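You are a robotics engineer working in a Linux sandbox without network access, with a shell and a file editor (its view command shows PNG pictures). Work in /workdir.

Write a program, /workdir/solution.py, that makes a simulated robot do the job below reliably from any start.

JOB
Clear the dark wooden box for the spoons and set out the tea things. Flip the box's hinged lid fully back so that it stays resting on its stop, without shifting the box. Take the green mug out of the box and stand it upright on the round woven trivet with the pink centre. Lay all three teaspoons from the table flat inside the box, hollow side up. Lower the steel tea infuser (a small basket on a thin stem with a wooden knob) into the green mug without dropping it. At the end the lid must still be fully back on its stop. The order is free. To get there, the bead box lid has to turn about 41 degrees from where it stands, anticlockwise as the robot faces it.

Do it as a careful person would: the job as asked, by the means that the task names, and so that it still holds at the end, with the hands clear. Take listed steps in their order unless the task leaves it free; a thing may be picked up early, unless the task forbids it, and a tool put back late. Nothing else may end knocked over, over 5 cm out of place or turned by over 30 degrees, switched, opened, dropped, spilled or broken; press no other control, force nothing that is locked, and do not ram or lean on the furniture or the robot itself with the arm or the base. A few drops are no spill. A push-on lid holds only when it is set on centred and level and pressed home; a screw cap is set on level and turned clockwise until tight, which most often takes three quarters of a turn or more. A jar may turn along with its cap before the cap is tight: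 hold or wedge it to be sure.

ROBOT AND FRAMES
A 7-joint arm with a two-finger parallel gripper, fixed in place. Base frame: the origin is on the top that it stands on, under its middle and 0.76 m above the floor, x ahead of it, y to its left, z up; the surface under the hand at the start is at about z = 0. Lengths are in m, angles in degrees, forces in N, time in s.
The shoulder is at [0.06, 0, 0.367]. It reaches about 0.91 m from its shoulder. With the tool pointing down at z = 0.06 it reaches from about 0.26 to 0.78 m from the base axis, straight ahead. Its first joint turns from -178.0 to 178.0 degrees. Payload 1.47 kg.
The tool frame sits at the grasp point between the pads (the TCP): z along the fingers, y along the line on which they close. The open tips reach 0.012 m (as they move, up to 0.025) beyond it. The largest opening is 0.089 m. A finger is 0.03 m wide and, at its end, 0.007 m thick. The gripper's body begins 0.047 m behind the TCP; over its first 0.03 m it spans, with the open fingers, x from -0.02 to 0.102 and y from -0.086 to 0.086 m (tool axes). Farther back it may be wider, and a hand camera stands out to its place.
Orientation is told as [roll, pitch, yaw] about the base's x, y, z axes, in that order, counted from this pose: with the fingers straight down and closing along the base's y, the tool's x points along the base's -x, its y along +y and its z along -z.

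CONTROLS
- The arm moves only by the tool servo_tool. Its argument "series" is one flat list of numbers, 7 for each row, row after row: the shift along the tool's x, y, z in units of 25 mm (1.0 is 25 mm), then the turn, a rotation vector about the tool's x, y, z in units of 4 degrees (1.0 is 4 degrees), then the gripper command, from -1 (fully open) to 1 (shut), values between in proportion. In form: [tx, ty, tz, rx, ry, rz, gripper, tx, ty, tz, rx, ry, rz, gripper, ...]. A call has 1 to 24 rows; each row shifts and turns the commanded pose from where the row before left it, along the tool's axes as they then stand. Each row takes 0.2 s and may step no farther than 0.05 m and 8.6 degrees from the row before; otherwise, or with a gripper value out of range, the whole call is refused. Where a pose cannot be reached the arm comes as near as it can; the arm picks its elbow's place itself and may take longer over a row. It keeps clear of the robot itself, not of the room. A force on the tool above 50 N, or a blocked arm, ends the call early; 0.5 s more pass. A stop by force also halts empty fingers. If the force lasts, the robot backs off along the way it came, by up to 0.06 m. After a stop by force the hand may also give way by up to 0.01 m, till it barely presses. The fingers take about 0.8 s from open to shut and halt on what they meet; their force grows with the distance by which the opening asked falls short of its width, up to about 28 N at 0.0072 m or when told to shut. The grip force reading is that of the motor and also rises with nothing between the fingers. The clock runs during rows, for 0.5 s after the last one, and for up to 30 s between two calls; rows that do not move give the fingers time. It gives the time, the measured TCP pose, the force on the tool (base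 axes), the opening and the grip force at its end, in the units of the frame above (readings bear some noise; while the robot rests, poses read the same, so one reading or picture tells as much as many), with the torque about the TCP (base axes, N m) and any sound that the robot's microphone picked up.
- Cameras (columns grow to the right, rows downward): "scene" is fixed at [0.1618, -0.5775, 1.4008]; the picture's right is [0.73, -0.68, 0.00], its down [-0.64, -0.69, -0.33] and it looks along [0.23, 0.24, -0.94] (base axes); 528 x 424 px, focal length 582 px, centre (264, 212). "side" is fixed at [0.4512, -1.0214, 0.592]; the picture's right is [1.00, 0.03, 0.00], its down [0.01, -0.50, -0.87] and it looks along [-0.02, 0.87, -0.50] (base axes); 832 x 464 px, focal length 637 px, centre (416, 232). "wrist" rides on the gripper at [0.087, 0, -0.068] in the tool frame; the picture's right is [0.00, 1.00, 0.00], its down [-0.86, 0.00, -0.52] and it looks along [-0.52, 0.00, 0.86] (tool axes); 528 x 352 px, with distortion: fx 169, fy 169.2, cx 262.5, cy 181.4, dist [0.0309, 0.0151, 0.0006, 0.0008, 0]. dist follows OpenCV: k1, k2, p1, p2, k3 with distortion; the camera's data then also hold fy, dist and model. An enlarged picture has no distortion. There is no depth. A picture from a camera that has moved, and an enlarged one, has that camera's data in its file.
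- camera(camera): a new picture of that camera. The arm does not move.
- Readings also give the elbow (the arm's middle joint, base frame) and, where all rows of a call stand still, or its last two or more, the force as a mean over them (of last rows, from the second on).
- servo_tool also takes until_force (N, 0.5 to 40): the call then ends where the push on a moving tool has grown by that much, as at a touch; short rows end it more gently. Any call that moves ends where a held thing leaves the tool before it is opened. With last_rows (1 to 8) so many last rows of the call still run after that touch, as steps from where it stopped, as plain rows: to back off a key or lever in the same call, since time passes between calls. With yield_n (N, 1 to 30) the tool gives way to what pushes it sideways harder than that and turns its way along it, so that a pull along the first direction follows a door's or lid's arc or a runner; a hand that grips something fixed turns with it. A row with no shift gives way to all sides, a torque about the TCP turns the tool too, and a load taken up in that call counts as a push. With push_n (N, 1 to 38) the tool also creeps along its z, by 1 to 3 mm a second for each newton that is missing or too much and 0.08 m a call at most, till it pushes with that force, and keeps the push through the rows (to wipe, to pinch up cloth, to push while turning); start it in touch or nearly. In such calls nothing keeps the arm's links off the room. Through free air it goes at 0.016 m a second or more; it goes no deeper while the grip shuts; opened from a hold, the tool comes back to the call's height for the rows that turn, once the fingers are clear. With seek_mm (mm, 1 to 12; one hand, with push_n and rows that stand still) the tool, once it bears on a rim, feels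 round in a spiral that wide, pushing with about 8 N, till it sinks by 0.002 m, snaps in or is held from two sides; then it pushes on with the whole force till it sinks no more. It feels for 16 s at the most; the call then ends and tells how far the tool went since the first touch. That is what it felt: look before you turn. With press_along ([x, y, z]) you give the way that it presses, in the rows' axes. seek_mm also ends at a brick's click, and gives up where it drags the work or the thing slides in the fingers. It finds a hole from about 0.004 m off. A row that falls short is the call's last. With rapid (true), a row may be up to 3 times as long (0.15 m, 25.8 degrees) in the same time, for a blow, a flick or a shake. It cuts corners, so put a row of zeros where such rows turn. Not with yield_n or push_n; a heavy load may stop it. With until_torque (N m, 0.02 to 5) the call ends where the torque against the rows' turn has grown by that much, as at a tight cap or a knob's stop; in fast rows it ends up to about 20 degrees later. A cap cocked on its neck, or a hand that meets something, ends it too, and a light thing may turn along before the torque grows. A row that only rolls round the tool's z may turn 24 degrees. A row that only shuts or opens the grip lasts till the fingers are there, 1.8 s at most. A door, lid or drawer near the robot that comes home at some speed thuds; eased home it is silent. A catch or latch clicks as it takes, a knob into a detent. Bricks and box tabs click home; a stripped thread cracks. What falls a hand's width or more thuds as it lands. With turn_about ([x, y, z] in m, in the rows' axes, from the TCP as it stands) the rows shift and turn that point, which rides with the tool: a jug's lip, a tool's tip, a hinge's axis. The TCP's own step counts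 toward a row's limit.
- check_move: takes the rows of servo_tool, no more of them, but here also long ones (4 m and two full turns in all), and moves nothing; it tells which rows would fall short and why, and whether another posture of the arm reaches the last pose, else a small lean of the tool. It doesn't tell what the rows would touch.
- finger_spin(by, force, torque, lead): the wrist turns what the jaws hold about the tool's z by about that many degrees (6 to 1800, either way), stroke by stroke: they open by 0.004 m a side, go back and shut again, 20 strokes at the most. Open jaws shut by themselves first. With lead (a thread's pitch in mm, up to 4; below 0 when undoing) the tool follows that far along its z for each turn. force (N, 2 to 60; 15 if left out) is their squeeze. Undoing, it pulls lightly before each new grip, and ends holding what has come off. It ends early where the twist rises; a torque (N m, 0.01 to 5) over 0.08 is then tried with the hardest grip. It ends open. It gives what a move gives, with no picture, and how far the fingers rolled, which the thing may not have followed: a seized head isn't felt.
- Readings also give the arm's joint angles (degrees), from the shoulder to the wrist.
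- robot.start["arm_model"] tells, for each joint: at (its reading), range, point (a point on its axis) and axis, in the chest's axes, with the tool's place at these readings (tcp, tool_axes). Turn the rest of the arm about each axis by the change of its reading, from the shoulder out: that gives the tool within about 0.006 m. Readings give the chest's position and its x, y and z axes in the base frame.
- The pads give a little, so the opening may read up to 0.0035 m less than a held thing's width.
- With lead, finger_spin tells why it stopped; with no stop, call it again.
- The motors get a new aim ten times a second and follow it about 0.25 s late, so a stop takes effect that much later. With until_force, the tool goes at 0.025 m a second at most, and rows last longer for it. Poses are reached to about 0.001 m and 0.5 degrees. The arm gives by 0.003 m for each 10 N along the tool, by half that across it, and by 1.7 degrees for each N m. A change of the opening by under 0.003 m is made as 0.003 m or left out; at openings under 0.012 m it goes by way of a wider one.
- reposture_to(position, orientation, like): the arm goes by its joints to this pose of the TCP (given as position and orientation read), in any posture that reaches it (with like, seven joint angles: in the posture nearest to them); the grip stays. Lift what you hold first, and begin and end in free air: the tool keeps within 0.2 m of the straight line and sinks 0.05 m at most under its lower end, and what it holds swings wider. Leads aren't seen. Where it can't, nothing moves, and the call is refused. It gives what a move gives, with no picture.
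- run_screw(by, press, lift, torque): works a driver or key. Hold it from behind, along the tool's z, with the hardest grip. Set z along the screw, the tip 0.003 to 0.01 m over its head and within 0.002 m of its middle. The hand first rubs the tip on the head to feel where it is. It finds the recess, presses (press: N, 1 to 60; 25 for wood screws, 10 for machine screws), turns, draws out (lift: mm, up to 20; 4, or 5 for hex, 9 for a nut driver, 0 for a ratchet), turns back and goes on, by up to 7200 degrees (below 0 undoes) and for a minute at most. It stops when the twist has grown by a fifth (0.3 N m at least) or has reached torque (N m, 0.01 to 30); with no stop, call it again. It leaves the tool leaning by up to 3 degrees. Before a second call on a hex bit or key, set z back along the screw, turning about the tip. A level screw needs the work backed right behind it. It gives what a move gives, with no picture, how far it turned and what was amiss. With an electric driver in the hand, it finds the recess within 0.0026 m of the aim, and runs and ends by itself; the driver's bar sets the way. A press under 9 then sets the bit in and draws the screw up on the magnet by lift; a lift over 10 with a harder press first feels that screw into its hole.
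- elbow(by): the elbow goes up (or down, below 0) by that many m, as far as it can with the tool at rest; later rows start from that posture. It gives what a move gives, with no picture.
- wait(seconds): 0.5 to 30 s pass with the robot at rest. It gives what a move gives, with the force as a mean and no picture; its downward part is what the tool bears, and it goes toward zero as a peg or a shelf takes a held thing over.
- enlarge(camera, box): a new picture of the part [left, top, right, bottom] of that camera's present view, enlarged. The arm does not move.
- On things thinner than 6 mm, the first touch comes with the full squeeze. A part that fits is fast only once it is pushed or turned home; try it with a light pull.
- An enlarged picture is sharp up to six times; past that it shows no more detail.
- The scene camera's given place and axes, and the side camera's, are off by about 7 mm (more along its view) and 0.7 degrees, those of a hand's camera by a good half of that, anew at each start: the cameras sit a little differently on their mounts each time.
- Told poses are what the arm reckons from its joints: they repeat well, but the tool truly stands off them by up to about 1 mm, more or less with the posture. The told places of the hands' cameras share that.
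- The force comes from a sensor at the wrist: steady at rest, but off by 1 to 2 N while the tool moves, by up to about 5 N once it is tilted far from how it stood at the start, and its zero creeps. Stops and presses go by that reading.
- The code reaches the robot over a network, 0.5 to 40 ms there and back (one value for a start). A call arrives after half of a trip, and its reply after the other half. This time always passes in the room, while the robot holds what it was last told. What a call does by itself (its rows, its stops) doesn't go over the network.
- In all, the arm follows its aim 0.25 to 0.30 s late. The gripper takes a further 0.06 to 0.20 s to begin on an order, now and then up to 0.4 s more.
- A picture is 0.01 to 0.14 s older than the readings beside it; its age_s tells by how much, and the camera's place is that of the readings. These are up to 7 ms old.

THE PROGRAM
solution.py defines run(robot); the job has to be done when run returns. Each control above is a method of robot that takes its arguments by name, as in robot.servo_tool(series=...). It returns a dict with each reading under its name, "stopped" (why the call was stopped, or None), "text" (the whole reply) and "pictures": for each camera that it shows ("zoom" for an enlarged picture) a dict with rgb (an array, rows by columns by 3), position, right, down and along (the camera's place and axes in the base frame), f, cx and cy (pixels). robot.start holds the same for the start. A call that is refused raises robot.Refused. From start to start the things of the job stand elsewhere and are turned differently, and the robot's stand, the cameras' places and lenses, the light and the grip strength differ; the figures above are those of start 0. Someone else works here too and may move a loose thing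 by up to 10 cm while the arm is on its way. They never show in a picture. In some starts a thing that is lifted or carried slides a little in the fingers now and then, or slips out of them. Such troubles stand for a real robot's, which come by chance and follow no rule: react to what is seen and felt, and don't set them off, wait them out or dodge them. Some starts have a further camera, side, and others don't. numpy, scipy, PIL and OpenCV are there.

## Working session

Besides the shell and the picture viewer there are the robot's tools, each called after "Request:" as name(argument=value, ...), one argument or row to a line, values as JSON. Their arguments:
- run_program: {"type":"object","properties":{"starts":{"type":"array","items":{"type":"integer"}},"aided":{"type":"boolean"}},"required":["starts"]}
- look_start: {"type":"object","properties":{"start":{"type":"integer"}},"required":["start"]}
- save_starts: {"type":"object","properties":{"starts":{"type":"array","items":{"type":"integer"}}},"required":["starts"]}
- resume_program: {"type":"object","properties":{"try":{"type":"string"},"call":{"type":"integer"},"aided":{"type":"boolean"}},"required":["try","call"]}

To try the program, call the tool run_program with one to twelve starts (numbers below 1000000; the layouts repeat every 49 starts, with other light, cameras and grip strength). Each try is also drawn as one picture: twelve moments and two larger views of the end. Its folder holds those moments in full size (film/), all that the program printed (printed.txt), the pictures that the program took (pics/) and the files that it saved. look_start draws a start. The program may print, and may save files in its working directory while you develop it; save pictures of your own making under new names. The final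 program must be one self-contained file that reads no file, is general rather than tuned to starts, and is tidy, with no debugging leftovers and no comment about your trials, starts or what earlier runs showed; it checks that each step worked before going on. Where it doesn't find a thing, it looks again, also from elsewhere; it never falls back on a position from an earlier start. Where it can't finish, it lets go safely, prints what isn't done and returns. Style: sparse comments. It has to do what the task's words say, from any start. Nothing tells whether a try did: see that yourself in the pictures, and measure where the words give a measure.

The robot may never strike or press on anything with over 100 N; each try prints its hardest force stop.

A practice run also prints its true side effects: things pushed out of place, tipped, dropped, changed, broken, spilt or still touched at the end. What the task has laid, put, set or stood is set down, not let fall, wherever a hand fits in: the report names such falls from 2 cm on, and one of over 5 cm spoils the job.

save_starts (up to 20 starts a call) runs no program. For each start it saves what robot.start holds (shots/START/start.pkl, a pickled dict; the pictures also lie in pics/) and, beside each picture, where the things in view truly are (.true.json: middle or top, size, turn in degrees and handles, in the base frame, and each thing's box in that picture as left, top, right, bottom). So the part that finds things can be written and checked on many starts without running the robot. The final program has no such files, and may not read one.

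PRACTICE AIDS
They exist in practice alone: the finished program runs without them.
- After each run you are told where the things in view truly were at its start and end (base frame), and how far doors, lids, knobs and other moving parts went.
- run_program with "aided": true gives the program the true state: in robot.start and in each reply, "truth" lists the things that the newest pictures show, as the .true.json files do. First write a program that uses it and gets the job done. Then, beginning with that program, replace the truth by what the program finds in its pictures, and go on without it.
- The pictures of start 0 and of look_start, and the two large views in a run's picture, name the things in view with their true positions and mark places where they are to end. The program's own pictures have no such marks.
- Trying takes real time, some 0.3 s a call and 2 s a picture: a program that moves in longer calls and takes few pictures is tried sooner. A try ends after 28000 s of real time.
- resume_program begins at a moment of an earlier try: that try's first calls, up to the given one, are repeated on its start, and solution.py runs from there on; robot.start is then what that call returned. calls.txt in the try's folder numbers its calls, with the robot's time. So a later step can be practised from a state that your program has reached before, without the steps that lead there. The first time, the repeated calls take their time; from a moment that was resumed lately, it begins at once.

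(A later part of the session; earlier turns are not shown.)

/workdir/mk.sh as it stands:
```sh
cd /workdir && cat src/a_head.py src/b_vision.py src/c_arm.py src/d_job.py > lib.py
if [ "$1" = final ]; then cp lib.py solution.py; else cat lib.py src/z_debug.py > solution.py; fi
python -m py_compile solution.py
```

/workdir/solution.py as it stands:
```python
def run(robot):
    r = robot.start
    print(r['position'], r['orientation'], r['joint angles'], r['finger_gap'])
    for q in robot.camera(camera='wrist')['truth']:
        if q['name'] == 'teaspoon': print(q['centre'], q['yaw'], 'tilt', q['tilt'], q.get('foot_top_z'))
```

```bash
cd /workdir && sh mk.sh && wc -l solution.py && cat src/d_job.py
```

```text
1512 solution.py

# ---------------------------------------------------------------- the job

TABLE = (0.4, -0.1), 0.65
BASE = [cylinder((0, 0), 0.1, 0, 0.3), block([-0.14, -0.14, 0.07], [0.14, 0.2, 0.1])]
SURVEY = [np.array([0.36, b, LOOK_HEIGHT, 0, 0, 0]) for b in (50, 22, -6, -34, -62)] + \
         [np.array([0.58, b, 0.36, 0, 20, 0]) for b in (-55, -30, -5, 20, 45)]
SPOON_HOVER, KNOB_HOVER, MUG_HOVER = 0.08, 0.07, 0.08
SPOON_GAP, KNOB_GAP = 0.013, 0.045
# Places for the spoons across the box: y, and the hand's lean away from the wall.
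SPOON_SLOTS = [(-0.033, -3), (0.017, 4), (-0.008, 0)]
Grasp = namedtuple('Grasp', 'pose gap')


def skin(solids):
    return np.concatenate([s.skin() for s in solids])


def handle_grasp(spoon, z, along, heading, tilt, roll, gap):
    """The tool pose with the spoon's handle between the pads and the fingertips just above z."""
    R = aim(heading, tilt, roll)
    handle = placed(spoon, [[along, 0, z + 0.011]])[0, 0]
    lowest = (hand_points(gap) @ R[2]).min()
    return handle + R[:, 2] * (z + 0.002 - lowest - handle[2]) / R[2, 2], R


class Job:
    def __init__(self, robot):
        self.arm = Arm(robot)
        self.box, self.lid = None, LID_AJAR
        self.mug, self.mug_foot = None, BOX_FLOOR
        self.infuser, self.infuser_foot = None, 0.0
        self.trivet = self.trivet_view = self.room = None
        self.loose, self.undisturbed, self.laid = [], [], []
        self.spoon_bar = 0.64
        self.held = None

    # ---- what stands where

    def solids(self, without=(), lid=None):
        groups = {'base': BASE, 'laid': [s for spoon in self.laid for s in spoon_solids(spoon, BOX_FLOOR)],
                  'loose': [s for spoon in self.loose for s in spoon_solids(spoon)]}
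        if self.box is not None:
            groups['walls'] = [s.moved(self.box) for s in wall_solids()]
            groups['lid'] = [lid_solid(self.lid if lid is None else lid).moved(self.box)]
        if self.mug is not None:
            groups['mug'] = mug_solids(self.mug, self.mug_foot)
        if self.infuser is not None:
            groups['infuser'] = infuser_solids(self.infuser, self.infuser_foot)
        return [s for name, group in groups.items() if name not in (*without, self.held) for s in group]

    def tall(self, *without):
        return self.solids(('base', 'laid', 'loose') + without)

    def in_box(self, place):
        return bool(np.all(np.abs(local(self.box, at(place, 0))[:2]) < BOX_HALF))

    def ground(self, place):
        if self.in_box(place):
            return BOX_FLOOR
        return TRIVET_TOP if self.trivet is not None and apart(place, self.trivet) < 0.08 else 0.0

    def along_box(self):
        """The heading along the box that points away from the robot."""
        return min((self.box[2], self.box[2] + 180), key=lambda h: abs(wrap(h - bearing(self.box))))

    def room_at(self, points):
        """How far points are from anything but bare table."""
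        return sample(self.room, (points[..., :2] - TABLE[0] + TABLE[1]) / 0.002)

    def lid_is_open(self):
        return self.lid > LID_STOP - 3

    def mug_is_set(self):
        return self.mug_foot == TRIVET_TOP and apart(self.mug, self.trivet) < 0.03

    def infuser_is_in(self):
        return self.infuser_foot > 0

    # ---- getting about

    def route(self, pose, points):
        """The stations of the lowest short way to the pose that keeps these points on the tool clear, or None."""
        arm = self.arm
        a, b = station(arm.pose), station(pose)
        hang = -min((points @ R[2]).min() for R in (arm.R, pose[1]))
        ways = [[]]
        if self.box is not None:
            for x in (-0.21, 0.21):
                beside = placed(self.box, [[x, y, 0] for y in (-0.16, -0.01, 0.2)])[0]
                front, side, back = (station((p, pose[1]))[:2] for p in beside)
                ways += [[front], [side], [back], [side, back], [back, side]]
        routes = []
        for height, way, part in itertools.product((0.07, 0.135, 0.225, 0.28), ways, (0.5, 0, 1)):
            z = max(hang + height, min(a[2], b[2]))
            between = [np.r_[w, z, a[3:] + part * (b - a)[3:]] for w in way]
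            stops = np.array([a, raised(a, z), *between, raised(b, z), b])
            track = np.array([polar(*s[:3]) for u, v in zip(stops[1:-2], stops[2:-1]) for s in np.linspace(u, v, 8)])
            cost = np.linalg.norm(np.diff(track, axis=0), axis=1).sum() + 4 * z + 0.05 * len(way)
            if stops[:, 0].max() <= max(a[0], b[0], 0.7) and (way or part == 0.5):
                routes.append((cost + (z < hang + 0.13 and self.crosses_clutter(track)), stops))
        solids = self.solids()
        ends = clearance([arm.pose, pose], points, solids)
        best, best_stops = -0.004, None
        for _, stops in sorted(routes, key=lambda r: r[0]):
            poses = sweep(stops, 0.03) or [pose]
            gone = np.array([[np.linalg.norm(p - end) for end in (arm.p, pose[0])] for p, _ in poses])
            need = np.minimum((np.minimum(ends, 0.008) + 0.1 * np.maximum(gone - 0.04, 0)).min(1), 0.016) - 0.002
            margin = (clearance(poses, points, solids) - need).min()
            if margin > best:
                best, best_stops = margin, stops
            if margin > 0:
                break
        return best_stops

    def travel(self, pose):
        stops = self.route(pose, self.arm.points())
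        if stops is None:
            raise Setback('there is no clear way')
        self.arm.follow(sweep(stops, 0.04 if self.arm.load is None else 0.03))

    def gets_to(self, pose, hover, points):
        """Whether the arm reaches the pose, and has a clear way to hover above it."""
        above = backed(pose, hover)
        return self.arm.reaches([above, pose]) and self.route(above, points) is not None

    def crosses_clutter(self, track):
        if self.room is None:
            return True
        known = [(track[0], 0.08), (track[-1], 0.14), (self.box, 0.17)] + [(spoon, 0.1) for spoon in self.loose]
        return any(all(apart(p, c) > r for c, r in known) for p in track[self.room_at(track) < 0.03])

    def rise(self):
        reach, angle, _, off, tilt, _ = station(self.arm.pose)
        as_it_is, ahead = (pose_at([np.clip(reach, 0.27, 0.66), angle, LOOK_HEIGHT, heading, np.clip(tilt, 0, 20), 0])
                           for heading in (off, 0))
        self.travel(as_it_is if self.arm.reaches([as_it_is]) else ahead)

    def fly(self, pose):
        """Move the empty hand to a high pose."""
        arm = self.arm
        if arm.p[2] < LOOK_HEIGHT - 0.01:
            self.rise()
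        arm.opening = FULL_GAP
        if arm.gap < FULL_GAP - 0.003:
            arm.grip(FULL_GAP)
        try:
            arm.jump(pose)
        except arm.robot.Refused:
            self.travel(pose)
        arm.line(pose)

    # ---- looking

    def survey(self, shift=0):
        views = []
        for s in SURVEY:
            self.fly(pose_at(s + [0, shift, 0, 0, 0, 0]))
            views.append(self.arm.look())
        return views

    def views_of(self, point, radius, without=()):
        """Pictures of a place from one viewpoint after another, and then of the whole table."""
        ring, options = point + arc(radius / 3, radius / 3, 0), []
        for k, shift in enumerate([(0, 0), (0, 0.1), (0, -0.1), (-0.13, 0), (0, 0.18), (0, -0.18)]):
            spot = point + turn('z', bearing(point)) @ [*shift, 0]
            reach = apart(spot, SHOULDER)
            pose = pose_at([np.clip(reach, 0.27, 0.62), bearing(spot), LOOK_HEIGHT, 0, 20 * (reach > 0.66), 0])
            eye = pose[0] + pose[1] @ self.arm.eye
            hidden = np.any([s.hides(ring, eye) for s in self.tall(*without)] + [np.zeros(len(ring))], 0).mean()
            options.append((hidden + 0.03 * k, pose))
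        for _, pose in sorted(options, key=lambda o: o[0])[:4]:
            self.fly(pose)
            yield self.arm.look(point, radius), point, radius - 0.04
        for view in self.survey(10):
            yield view, view.on_plane(np.array([0.5, 0.42]) * view.rgb.shape[1::-1], 0), 0.38

    def take_stock(self):
        views = []
        for shift in (0, 14, -14):
            views += self.survey(shift)
            seeds = green_spots(views, plane(*TABLE, 0.004, 0.06))
            box, score = max((find_box(views, seed, LID_AJAR) for seed in seeds), key=lambda f: f[1], default=(None, 0))
            if score > 0.27:
                break
        else:
            raise Setback('the box was not found')
        self.box = box
        middle = station((at(box, 0), aim(0)))
        for side in (100, -100):
            self.fly(pose_at([0.38, middle[1] + side / 10, LOOK_HEIGHT, side, 0, 0]))
            views.append(self.arm.look())
        self.arm.mount = calibrate(views, plane(*TABLE, 0.0015, 0))
        self.box, _ = fit_box(views, box, LID_AJAR)
        self.room = cv2.distanceTransform(bare_table(views, plane(*TABLE, 0.002, 0)), cv2.DIST_L2, 5) * 0.002
        self.mug, _ = find_mug(views, self.box, 0.06, BOX_FLOOR, self.tall()) or (self.box, False)
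        middles = [(v, v.on_plane(np.array([0.5, 0.42]) * v.rgb.shape[1::-1], 0), 0.38) for v in views]
        spoons = separate(sum((find_spoons(*m, 0.0, self.tall()) for m in middles), []))
        self.loose = self.undisturbed = [p for p, score in spoons[:3] if score > self.spoon_bar]
        infusers = distinct(sum((find_infusers(*m) for m in middles), []), 0.03)
        trivets = find_trivet(views, plane(*TABLE, 0.004, TRIVET_TOP))
        self.infuser = infusers[0][0] if infusers and infusers[0][1] > 0.7 else None
        self.trivet = trivets[0][0] if trivets and trivets[0][1] > 0.3 else None

    def locate_box(self, view, lid):
        close = fit_box([view], self.box, lid, self.tall('walls', 'lid'))
        span, swing = (0.035, 8) if close[1] > 0.36 else (0.11, 40)
        wide = find_box([view], self.box, lid, (span, span), self.box[2] + np.arange(-swing, swing + 1, 4))
        return max(close, wide, key=lambda f: f[1])

    def see_box(self, view):
        """Whether the box shows in this picture; its place is brought up to date if it has moved."""
        in_place = box_score([view], self.box, self.lid, self.tall('walls', 'lid'))
        _, unmoved = polish(in_place, self.box, (0.002, 0.002, 0.7))
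        pose, score = self.locate_box(view, self.lid)
        if score > max(0.27, 1.1 * unmoved):
            self.box = pose
        return score > 0.27

    def look_in_box(self):
        for x, y, off in ((-0.05, -0.05, 0), (0, -0.04, -90), (-0.1, -0.1, 30), (0, -0.12, 0)):
            ahead = np.cos(np.radians(self.along_box() - self.box[2]))
            p = placed(self.box, [[x * ahead, y, LOOK_HEIGHT]])[0, 0]
            self.fly((p, aim(self.along_box() + off * ahead)))
            view = self.arm.look(at(self.box, 0.08), 0.18)
            lids = fit_lid([view], self.box, np.arange(0, 105, 1.0)), self.lid
            self.lid = max(lids, key=lambda lid: self.locate_box(view, lid)[1])
            if self.see_box(view):
                self.lid = fit_lid([view], self.box, np.arange(0, 105, 0.5))
                return view
        raise Setback('the box was not seen')

    def see_mug(self, view, near, span):
        for foot in sorted((BOX_FLOOR, TRIVET_TOP, 0.0), key=lambda f: f != self.mug_foot):
            found = find_mug([view], near, span, foot, self.tall('mug', 'infuser'))
            if found and foot == self.ground(found[0]):
                pose, handle_seen = found
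                self.mug, self.mug_foot = pose if handle_seen else at(pose, self.mug[2]), foot
                return True
        return False

    def find_mug(self):
        if self.in_box(self.mug):
            view = self.look_in_box()
            if self.see_mug(view, self.box, 0.07):
                return view
        for view, near, span in self.views_of(at(self.mug, 0.1), 0.16, ('mug', 'infuser')):
            spots = [near] + green_spots([view], plane(near, span + 0.04, 0.004, 0.07))
            if any(self.see_mug(view, spot, 0.06) for spot in spots):
                return view
        raise Setback('the mug was not found standing')

    def see_trivet(self, view, near, span):
        found = find_trivet([view], plane(near, span, 0.003, TRIVET_TOP))
        if found and found[0][1] > 0.3:
            self.trivet, self.trivet_view = trivet_middle(view, found[0][0]), view
            return True
        return False

    def find_trivet(self):
        near = self.box if self.trivet is None else self.trivet
        if not any(self.see_trivet(*shown) for shown in self.views_of(at(near, TRIVET_TOP), 0.18)):
            raise Setback('the trivet was not found')

    def find_infuser(self):
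        near = self.box if self.infuser is None else self.infuser
        for shown in self.views_of(at(near, 0.06), 0.16, ('infuser',)):
            found = find_infusers(*shown)
            if found and found[0][1] > 0.7:
                self.infuser, self.infuser_foot = found[0][0], 0.0
                return
        raise Setback('the infuser was not found standing')

    def find_spoon(self, near):
        """Look for the loose spoon nearest to near."""
        self.loose = sorted(self.loose, key=lambda s: apart(s, near) < 0.02)
        for view, middle, span in self.views_of(at(near, 0.008), 0.18):
            found = [p for p, score in find_spoons(view, middle, span, 0.0, self.tall())
                     if score > (0.52 if apart(p, near) < 0.015 else self.spoon_bar) and not self.in_box(p)]
            unseen = [s for s in self.loose if all(apart(s, p) > 0.03 for p in found)]
            self.loose = (sorted(found, key=lambda p: apart(p, near)) + unseen)[:max(3 - len(self.laid), 1)]
            if found:
                return self.loose[0]
        self.spoon_bar = max(self.spoon_bar - 0.05, 0.52)
        raise Setback('no loose spoon was found')

    def count_spoons(self):
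        view = self.look_in_box()
        score = spoon_score(view, BOX_FLOOR)
        found = find_spoons(view, self.box, 0.06, BOX_FLOOR)
        for spoon in self.laid:
            _, fit = polish(score, search(score, spoon, (0.006, 0.006, 4), (7, 7, 5))[0], (0.002, 0.002, 2))
            found.append((spoon, fit + 0.15))
        self.laid = [p for p, fit in separate(found) if fit > 0.58 and self.in_box(p)][:3]

    # ---- taking and setting down

    def pick(self, name, grasp, hover, still_there, widths, solids):
        """Come above the grasp, make sure of the thing, close on it and lift it."""
        arm = self.arm
        if abs(arm.gap - grasp.gap) > 0.003:
            arm.grip(grasp.gap)
        self.travel(backed(grasp.pose, hover))
        if not still_there():
            raise Setback('the thing is no longer where it was')
        touched = arm.line(backed(grasp.pose, 0.006), 0.005, touch=4) or arm.line(grasp.pose, 0.002, touch=4)
        if touched and np.linalg.norm(arm.p - grasp.pose[0]) > 0.004:
< truncated lines 310-428 >
...x(poses, key=lambda g: min(approach_clearance(g, MUG_HOVER, hand_points(FULL_GAP), solids), 0.015)
                   - 2e-5 * abs(station(g)[3]))
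        if approach_clearance(pose, MUG_HOVER, hand_points(FULL_GAP), solids) < 0.002:
            raise Setback('there is no room to take the mug')

        def still_there():
            return self.see_mug(arm.look(at(mug, foot + 0.08), 0.09), mug, 0.02) and apart(self.mug, mug) < 0.004
        self.pick('mug', Grasp(pose, FULL_GAP), MUG_HOVER, still_there, (0.07, 0.083), mug_solids(mug, foot))
        arm.line((pose[0] + (0.07 - foot) * UP, pose[1]))

        def over_trivet(height):
            return at(self.steady_spot(), pose[0][2] - foot + height), pose[1]
        self.travel(over_trivet(0.07))
        top = at(self.trivet, TRIVET_TOP)
        if likeness(self.trivet_view, arm.look(top, 0.15), top, 0.085) < 0.58:
            arm.line(over_trivet(0.15))
            arm.line((arm.p - 0.06 * arm.R[:, 0], arm.R))
            if not self.see_trivet(arm.look(top, 0.2), top, 0.15):
                raise Setback('the trivet is no longer where it was')
            self.travel(over_trivet(0.07))
        rest = over_trivet(TRIVET_TOP)
        self.set_down(rest, FULL_GAP, 2.5, 0.03)
        self.mug, self.mug_foot = at(rest[0], mug[2]), TRIVET_TOP
        arm.line(backed(arm.pose, MUG_HOVER))
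        self.find_mug()

    # ---- the spoons

    def solids_about(self, spoon):
        return self.solids(('loose',)) + [s for other in self.loose if other is not spoon for s in spoon_solids(other)]

    def spoon_grasps(self, spoon, solids):
        """Ways to take the spoon that keep the hand clear, the plainest first."""
        options = itertools.product((0, 180), (0, -10, 10, -20, 20), (0, 8, -8, 15, -15, 20, -20, 25, -25, 30, -30),
                                    (0, 0.005, -0.01, -0.024), (0.03, 0.018))

        def cost(flip, tilt, roll, along, gap):
            off = abs(wrap(spoon[2] + flip - bearing(spoon)))
            return off / 15 + 999 * (off > 160) + abs(tilt) + 1.5 * abs(roll) + 400 * abs(along) + 5 * (gap < 0.03)
        for flip, tilt, roll, along, gap in sorted((o for o in options if cost(*o) < 70), key=lambda o: cost(*o)):
            pose = handle_grasp(spoon, 0, along, spoon[2] + flip, tilt, roll, gap)
            wrist_is_free = apart(backed(pose, 0.25)[0], SHOULDER) > 0.195
            if wrist_is_free and approach_clearance(pose, SPOON_HOVER, hand_points(gap), solids) > 0.005:
                yield Grasp(pose, gap), (flip, tilt, roll, along)

    def spoon_slot(self, flip, tilt, along):
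        """Where in the box the next spoon goes, and the tool's pose there."""
        heading = self.along_box()
        ahead = np.cos(np.radians(heading - self.box[2]))
        bowl_way = np.cos(np.radians(heading + flip - self.box[2]))
        box, hand, options = self.solids(('laid', 'loose')), hand_points(SPOON_GAP), []
        for rank, (y, roll) in enumerate(SPOON_SLOTS):
            for x, dy in itertools.product(np.linspace(-0.022, 0.022, 7), (0, 0.003, -0.003, 0.007, -0.007)):
                spoon = at(placed(self.box, [[x * bowl_way, y + dy, 0]])[0, 0], heading + flip)
                pose = handle_grasp(spoon, BOX_FLOOR, along, heading, tilt, roll * ahead, SPOON_GAP)
                if approach_clearance(pose, SPOON_HOVER, hand, box) > 0.003:
                    fingers = pose[0] + hand @ pose[1].T
                    points = np.concatenate([skin(spoon_solids(spoon)), fingers[fingers[:, 2] < BOX_FLOOR + 0.018]])
                    crowding = sum(np.sum(np.maximum(1 - s.distance(points * [1, 1, 0] + 0.005 * UP) / 0.009, 0) ** 2)
                                   for other in self.laid for s in spoon_solids(other))
                    options.append((rank - 40 * x + 700 * abs(dy) + crowding, spoon, pose))
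        return min(options, key=lambda o: o[0])[1:] if options else None

    def move_spoon(self, near, to_box=True):
        """Take a spoon to the box, or to open table if the hold does not suit the box."""
        arm = self.arm
        spoon = self.find_spoon(near)
        if all(apart(spoon, s) > 0.01 for s in self.undisturbed) and self.level_spoon(spoon):
            spoon = self.find_spoon(spoon)
        self.undisturbed = [s for s in self.undisturbed if apart(spoon, s) > 0.01]
        options = itertools.islice(self.spoon_grasps(spoon, self.solids_about(spoon)), 60)
        option = next((o for o in options if self.gets_to(o[0].pose, SPOON_HOVER, hand_points(o[0].gap))), None)
        if option is None:
            self.loose = sorted(self.loose, key=lambda s: s is spoon)
            raise Setback('there is no way to take the spoon')
        grasp, (flip, tilt, roll, along) = option

        def still_there():
            score = spoon_score(arm.look(at(spoon, 0.008), 0.1), 0.0)
            now, fit = polish(score, spoon, (0.005, 0.005, 4))
            return fit > 0.4 and abs(local(spoon, at(now, 0))[1]) < 0.005
        # A hand that leans sideways may turn the handle on edge; it falls back when laid aside at that lean.
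        self.pick('spoon', grasp, SPOON_HOVER, still_there, (EMPTY_GAP if roll else 0.0045, 0.012), spoon_solids(spoon))
        self.loose = [s for s in self.loose if s is not spoon]
        hold = local(spoon, arm.p), turn('z', -spoon[2]) @ arm.R
        arm.line(backed(grasp.pose, SPOON_HOVER))
        slot = to_box and roll == 0 and self.spoon_slot(flip, tilt, along)
        if slot and self.gets_to(slot[1], SPOON_HOVER, arm.points()):
            self.lay_in_box(flip, tilt, along)
        else:
            self.park_spoon(spoon, hold)

    def lay_in_box(self, flip, tilt, along):
        arm = self.arm
        for _ in range(3):
            before, slot = self.box, self.spoon_slot(flip, tilt, along)
            if slot is None:
                raise Setback('there is no room for the spoon in the box')
            spoon, pose = slot
            self.travel(backed(pose, SPOON_HOVER))
            if not self.see_box(arm.look(at(self.box, 0.04), 0.2)):
                raise Setback('the box was not seen')
            if self.box is before:
                break
        else:
            raise Setback('the box does not stay in its place')
        arm.line(backed(pose, SPOON_HOVER - 0.005))
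        self.set_down(pose, SPOON_GAP, 2.5)
        arm.line(backed(pose, SPOON_HOVER), 0.012)
        self.laid.append(spoon)
        self.count_spoons()

    def park_spoon(self, spoon, hold):
        arm = self.arm
        yaws = wrap(spoon[2] - bearing(spoon)) + np.array([0, 30, -30, 60, -60, 90, -90])
        for spot in self.free_spots(np.concatenate(spoon_outline(0, 0))[::3], yaws, spoon, ()):
            pose = placed(spot, [hold[0]])[0, 0], turn('z', spot[2]) @ hold[1]
            room = approach_clearance(pose, SPOON_HOVER, hand_points(0.018), self.solids())
            if abs(station(pose)[3]) < 120 and room > 0.012 and self.gets_to(pose, SPOON_HOVER, arm.points()):
                self.travel(backed(pose, SPOON_HOVER))
                self.set_down(pose, SPOON_GAP, 2.5, 0.016)
                arm.line(backed(pose, SPOON_HOVER))
                self.loose = [spot] + self.loose
                return self.find_spoon(spot)
        raise Setback('there is no room to lay the spoon aside')

    def level_spoon(self, spoon):
        """A spoon that was moved may lie rolled, so touch both sides of its bowl's rim, if there is room."""
        arm = self.arm
        bowl = placed(spoon, [[0.047, 0, 0.005 + tip_length(0.021)]])[0, 0]
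        for off in sorted(wrap(spoon[2] + np.array([0, 180]) - bearing(bowl)), key=abs):
            pose, hand = (bowl, aim(bearing(bowl) + off)), hand_points(0.021)
            room = approach_clearance(pose, 0.03, hand, self.solids_about(spoon))
            if abs(off) < 160 and room > 0.005 and apart(bowl, SHOULDER) > 0.2 and self.gets_to(pose, 0.03, hand):
                arm.grip(0.021)
                self.travel(backed(pose, 0.03))
                arm.line(backed(pose, 0.014))
                arm.line(pose, 0.001, touch=1.5)
                arm.line(backed(pose, 0.03), 0.01)
                return True
        return False

    def lay_spoon(self):
        self.move_spoon(self.loose[0] if self.loose else self.box)

    def spoon_behind_lid(self):
        """A spoon for which the hand would have to lean farther once the lid is back."""
        def lean(spoon, lid):
            grasps = self.spoon_grasps(spoon, self.solids(('loose', 'base'), lid))
            return next((abs(tilt) / 2 + abs(roll) for _, (_, tilt, roll, _) in grasps), np.inf)
        return next((spoon for spoon in self.loose if lean(spoon, LID_STOP) > lean(spoon, self.lid)), None)

    # ---- the infuser

    def knob_grasps(self, solids, spare):
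        knob, reach = at(self.infuser, KNOB_HEIGHT), apart(self.infuser, SHOULDER)
        least = np.clip((reach - 0.67) * 260, 0, 45)
        options = itertools.product((0, 20, -20, 40, -40, 65, -65, 90, -90), (least, least + 8, least + 20))
        for off, tilt in sorted(options, key=lambda o: abs(o[0]) / 5 + o[1]):
            R = aim(bearing(knob) + off, tilt)
            pose = knob - R[:, 2] * 0.01, R
            room = approach_clearance(pose, KNOB_HOVER, hand_points(KNOB_GAP), solids)
            if (least == 0 or abs(off) <= 40) and room > spare:
                yield Grasp(pose, KNOB_GAP)

    def infuser_behind_lid(self):
        return self.infuser is not None and not any(self.knob_grasps(self.solids(('infuser',), LID_STOP), 0.015))

    def take_infuser(self):
        """Lift the infuser by its knob; gives the hold as the tool's pose over the basket's foot."""
        arm = self.arm
        self.find_infuser()
        place = self.infuser
        grasp = next((g for g in self.knob_grasps(self.solids(('infuser',)), 0.008)
                      if self.gets_to(g.pose, KNOB_HOVER, hand_points(g.gap))), None)
        if grasp is None:
            raise Setback('there is no way to take the infuser')

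        def still_there():
            now, fit = polish(infuser_score(arm.look(at(place, 0.07), 0.08), place), place, (0.005, 0.005, 0))
            return fit > 0.4 and apart(now, place) < 0.006
        self.pick('infuser', grasp, KNOB_HOVER, still_there, (0.01, 0.021), infuser_solids(place))
        hold = arm.p - at(place, 0), arm.R
        arm.line((arm.p + 0.02 * UP, arm.R))
        return hold

    def over(self, place, foot, hold, spin):
        return at(place, foot) + turn('z', spin) @ hold[0], turn('z', spin) @ hold[1]

    def park_infuser(self):
        arm = self.arm
        hold = self.take_infuser()
        solids = self.solids(('infuser',))
        for spot in self.free_spots(arc(0.02, 0.02, 0.01, count=9), [0], self.infuser, ('infuser',)):
            pose = self.over(spot, 0, hold, bearing(spot) - bearing(self.infuser))
            if approach_clearance(pose, KNOB_HOVER, hand_points(KNOB_GAP), solids) > 0.02:
                self.travel((pose[0] + 0.03 * UP, pose[1]))
                self.infuser = spot
                self.set_down(pose, KNOB_GAP, 2)
                arm.line(backed(arm.pose, KNOB_HOVER))
                return self.find_infuser()
        raise Setback('there is no room to set the infuser aside')

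    def lower_infuser(self):
        arm = self.arm
        self.find_mug()
        if not self.mug_is_set():
            raise Setback('the mug is off the trivet')
        hold = self.take_infuser()
        # A leaning hand comes in sideways, since straight ahead its wrist would pass through full stretch.
        _, _, _, off, tilt, _ = station(arm.pose)
        spin = bearing(self.mug) - bearing(self.infuser) + (np.copysign(60, off - 1) - off) * (tilt > 10)
        above = self.mug_foot + MUG_HEIGHT + 0.025
        for _ in range(3):
            before = self.mug
            p, R = self.over(before, above + 0.0004 * tilt, hold, spin)
            self.travel((p - 0.002 * tilt * R[:, 0] * [1, 1, 0], R))
            if not self.see_mug(arm.look(at(before, above - 0.03), 0.16), before, 0.11):
                raise Setback('the mug was not seen')
            if apart(before, self.mug) < 0.01:
                break
        arm.line(self.over(self.mug, above - 0.005, hold, spin))
        self.set_down(self.over(self.mug, self.mug_foot + 0.006, hold, spin), KNOB_GAP, 2, 0.03)
        self.infuser, self.infuser_foot = self.mug, self.mug_foot + 0.006
        arm.line(backed(arm.pose, KNOB_HOVER))
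        self.check_mug()

    def check_mug(self):
        if not knob_in_mug(self.find_mug(), self.mug, self.mug_foot) and self.infuser_is_in():
            self.infuser_foot = 0.0
            raise Setback('the infuser does not show in the mug')

    # ---- the whole

    def steps(self):
        """What is left to do and can be done now, in order."""
        if not self.lid_is_open():
            if self.infuser_behind_lid():
                yield 'set the infuser clear of the lid', self.park_infuser
            spoon = self.spoon_behind_lid()
            if spoon is not None:
                yield 'lay a spoon clear of the lid', lambda: self.move_spoon(spoon, to_box=False)
            yield 'open the lid', self.open_lid
            return
        if not self.mug_is_set():
            yield 'stand the mug on the trivet', self.move_mug
        if len(self.laid) < 3 and not self.in_box(self.mug):
            yield f'lay spoon {len(self.laid) + 1} in the box', self.lay_spoon
        if self.mug_is_set() and not self.infuser_is_in():
            yield 'lower the infuser into the mug', self.lower_infuser

    def not_done(self):
        goals = {'the lid is not on its stop': self.lid_is_open(), 'the mug is not on the trivet': self.mug_is_set(),
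                 f'only {len(self.laid)} spoons are in the box': len(self.laid) == 3,
                 'the infuser is not in the mug': self.infuser_is_in()}
        return [text for text, done in goals.items() if not done]

    def attempt(self, name, step):
        try:
            step()
        except (Setback, self.arm.robot.Refused) as trouble:
            print(f'{name}: {trouble}')
            self.recover()

    def work(self):
        self.take_stock()
        if self.infuser is None:
            self.attempt('look for the infuser', self.find_infuser)
        tries, checked = Counter(), False
        while True:
            name, step = next(((n, s) for n, s in self.steps() if tries[n] < 5), (None, None))
            if step is None and checked:
                return
            checked = step is None
            if checked:
                name, step = 'look into the box', self.count_spoons
            tries[name] += 1
            self.attempt(name, step)


def run(robot):
    job = Job(robot)
    job.attempt('the job', job.work)
    if job.arm.p[2] < LOOK_HEIGHT - 0.01:
        job.attempt('clear the hand', job.rise)
    print('Not done: ' + '; '.join(job.not_done()) if job.not_done() else 'All done.')
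```

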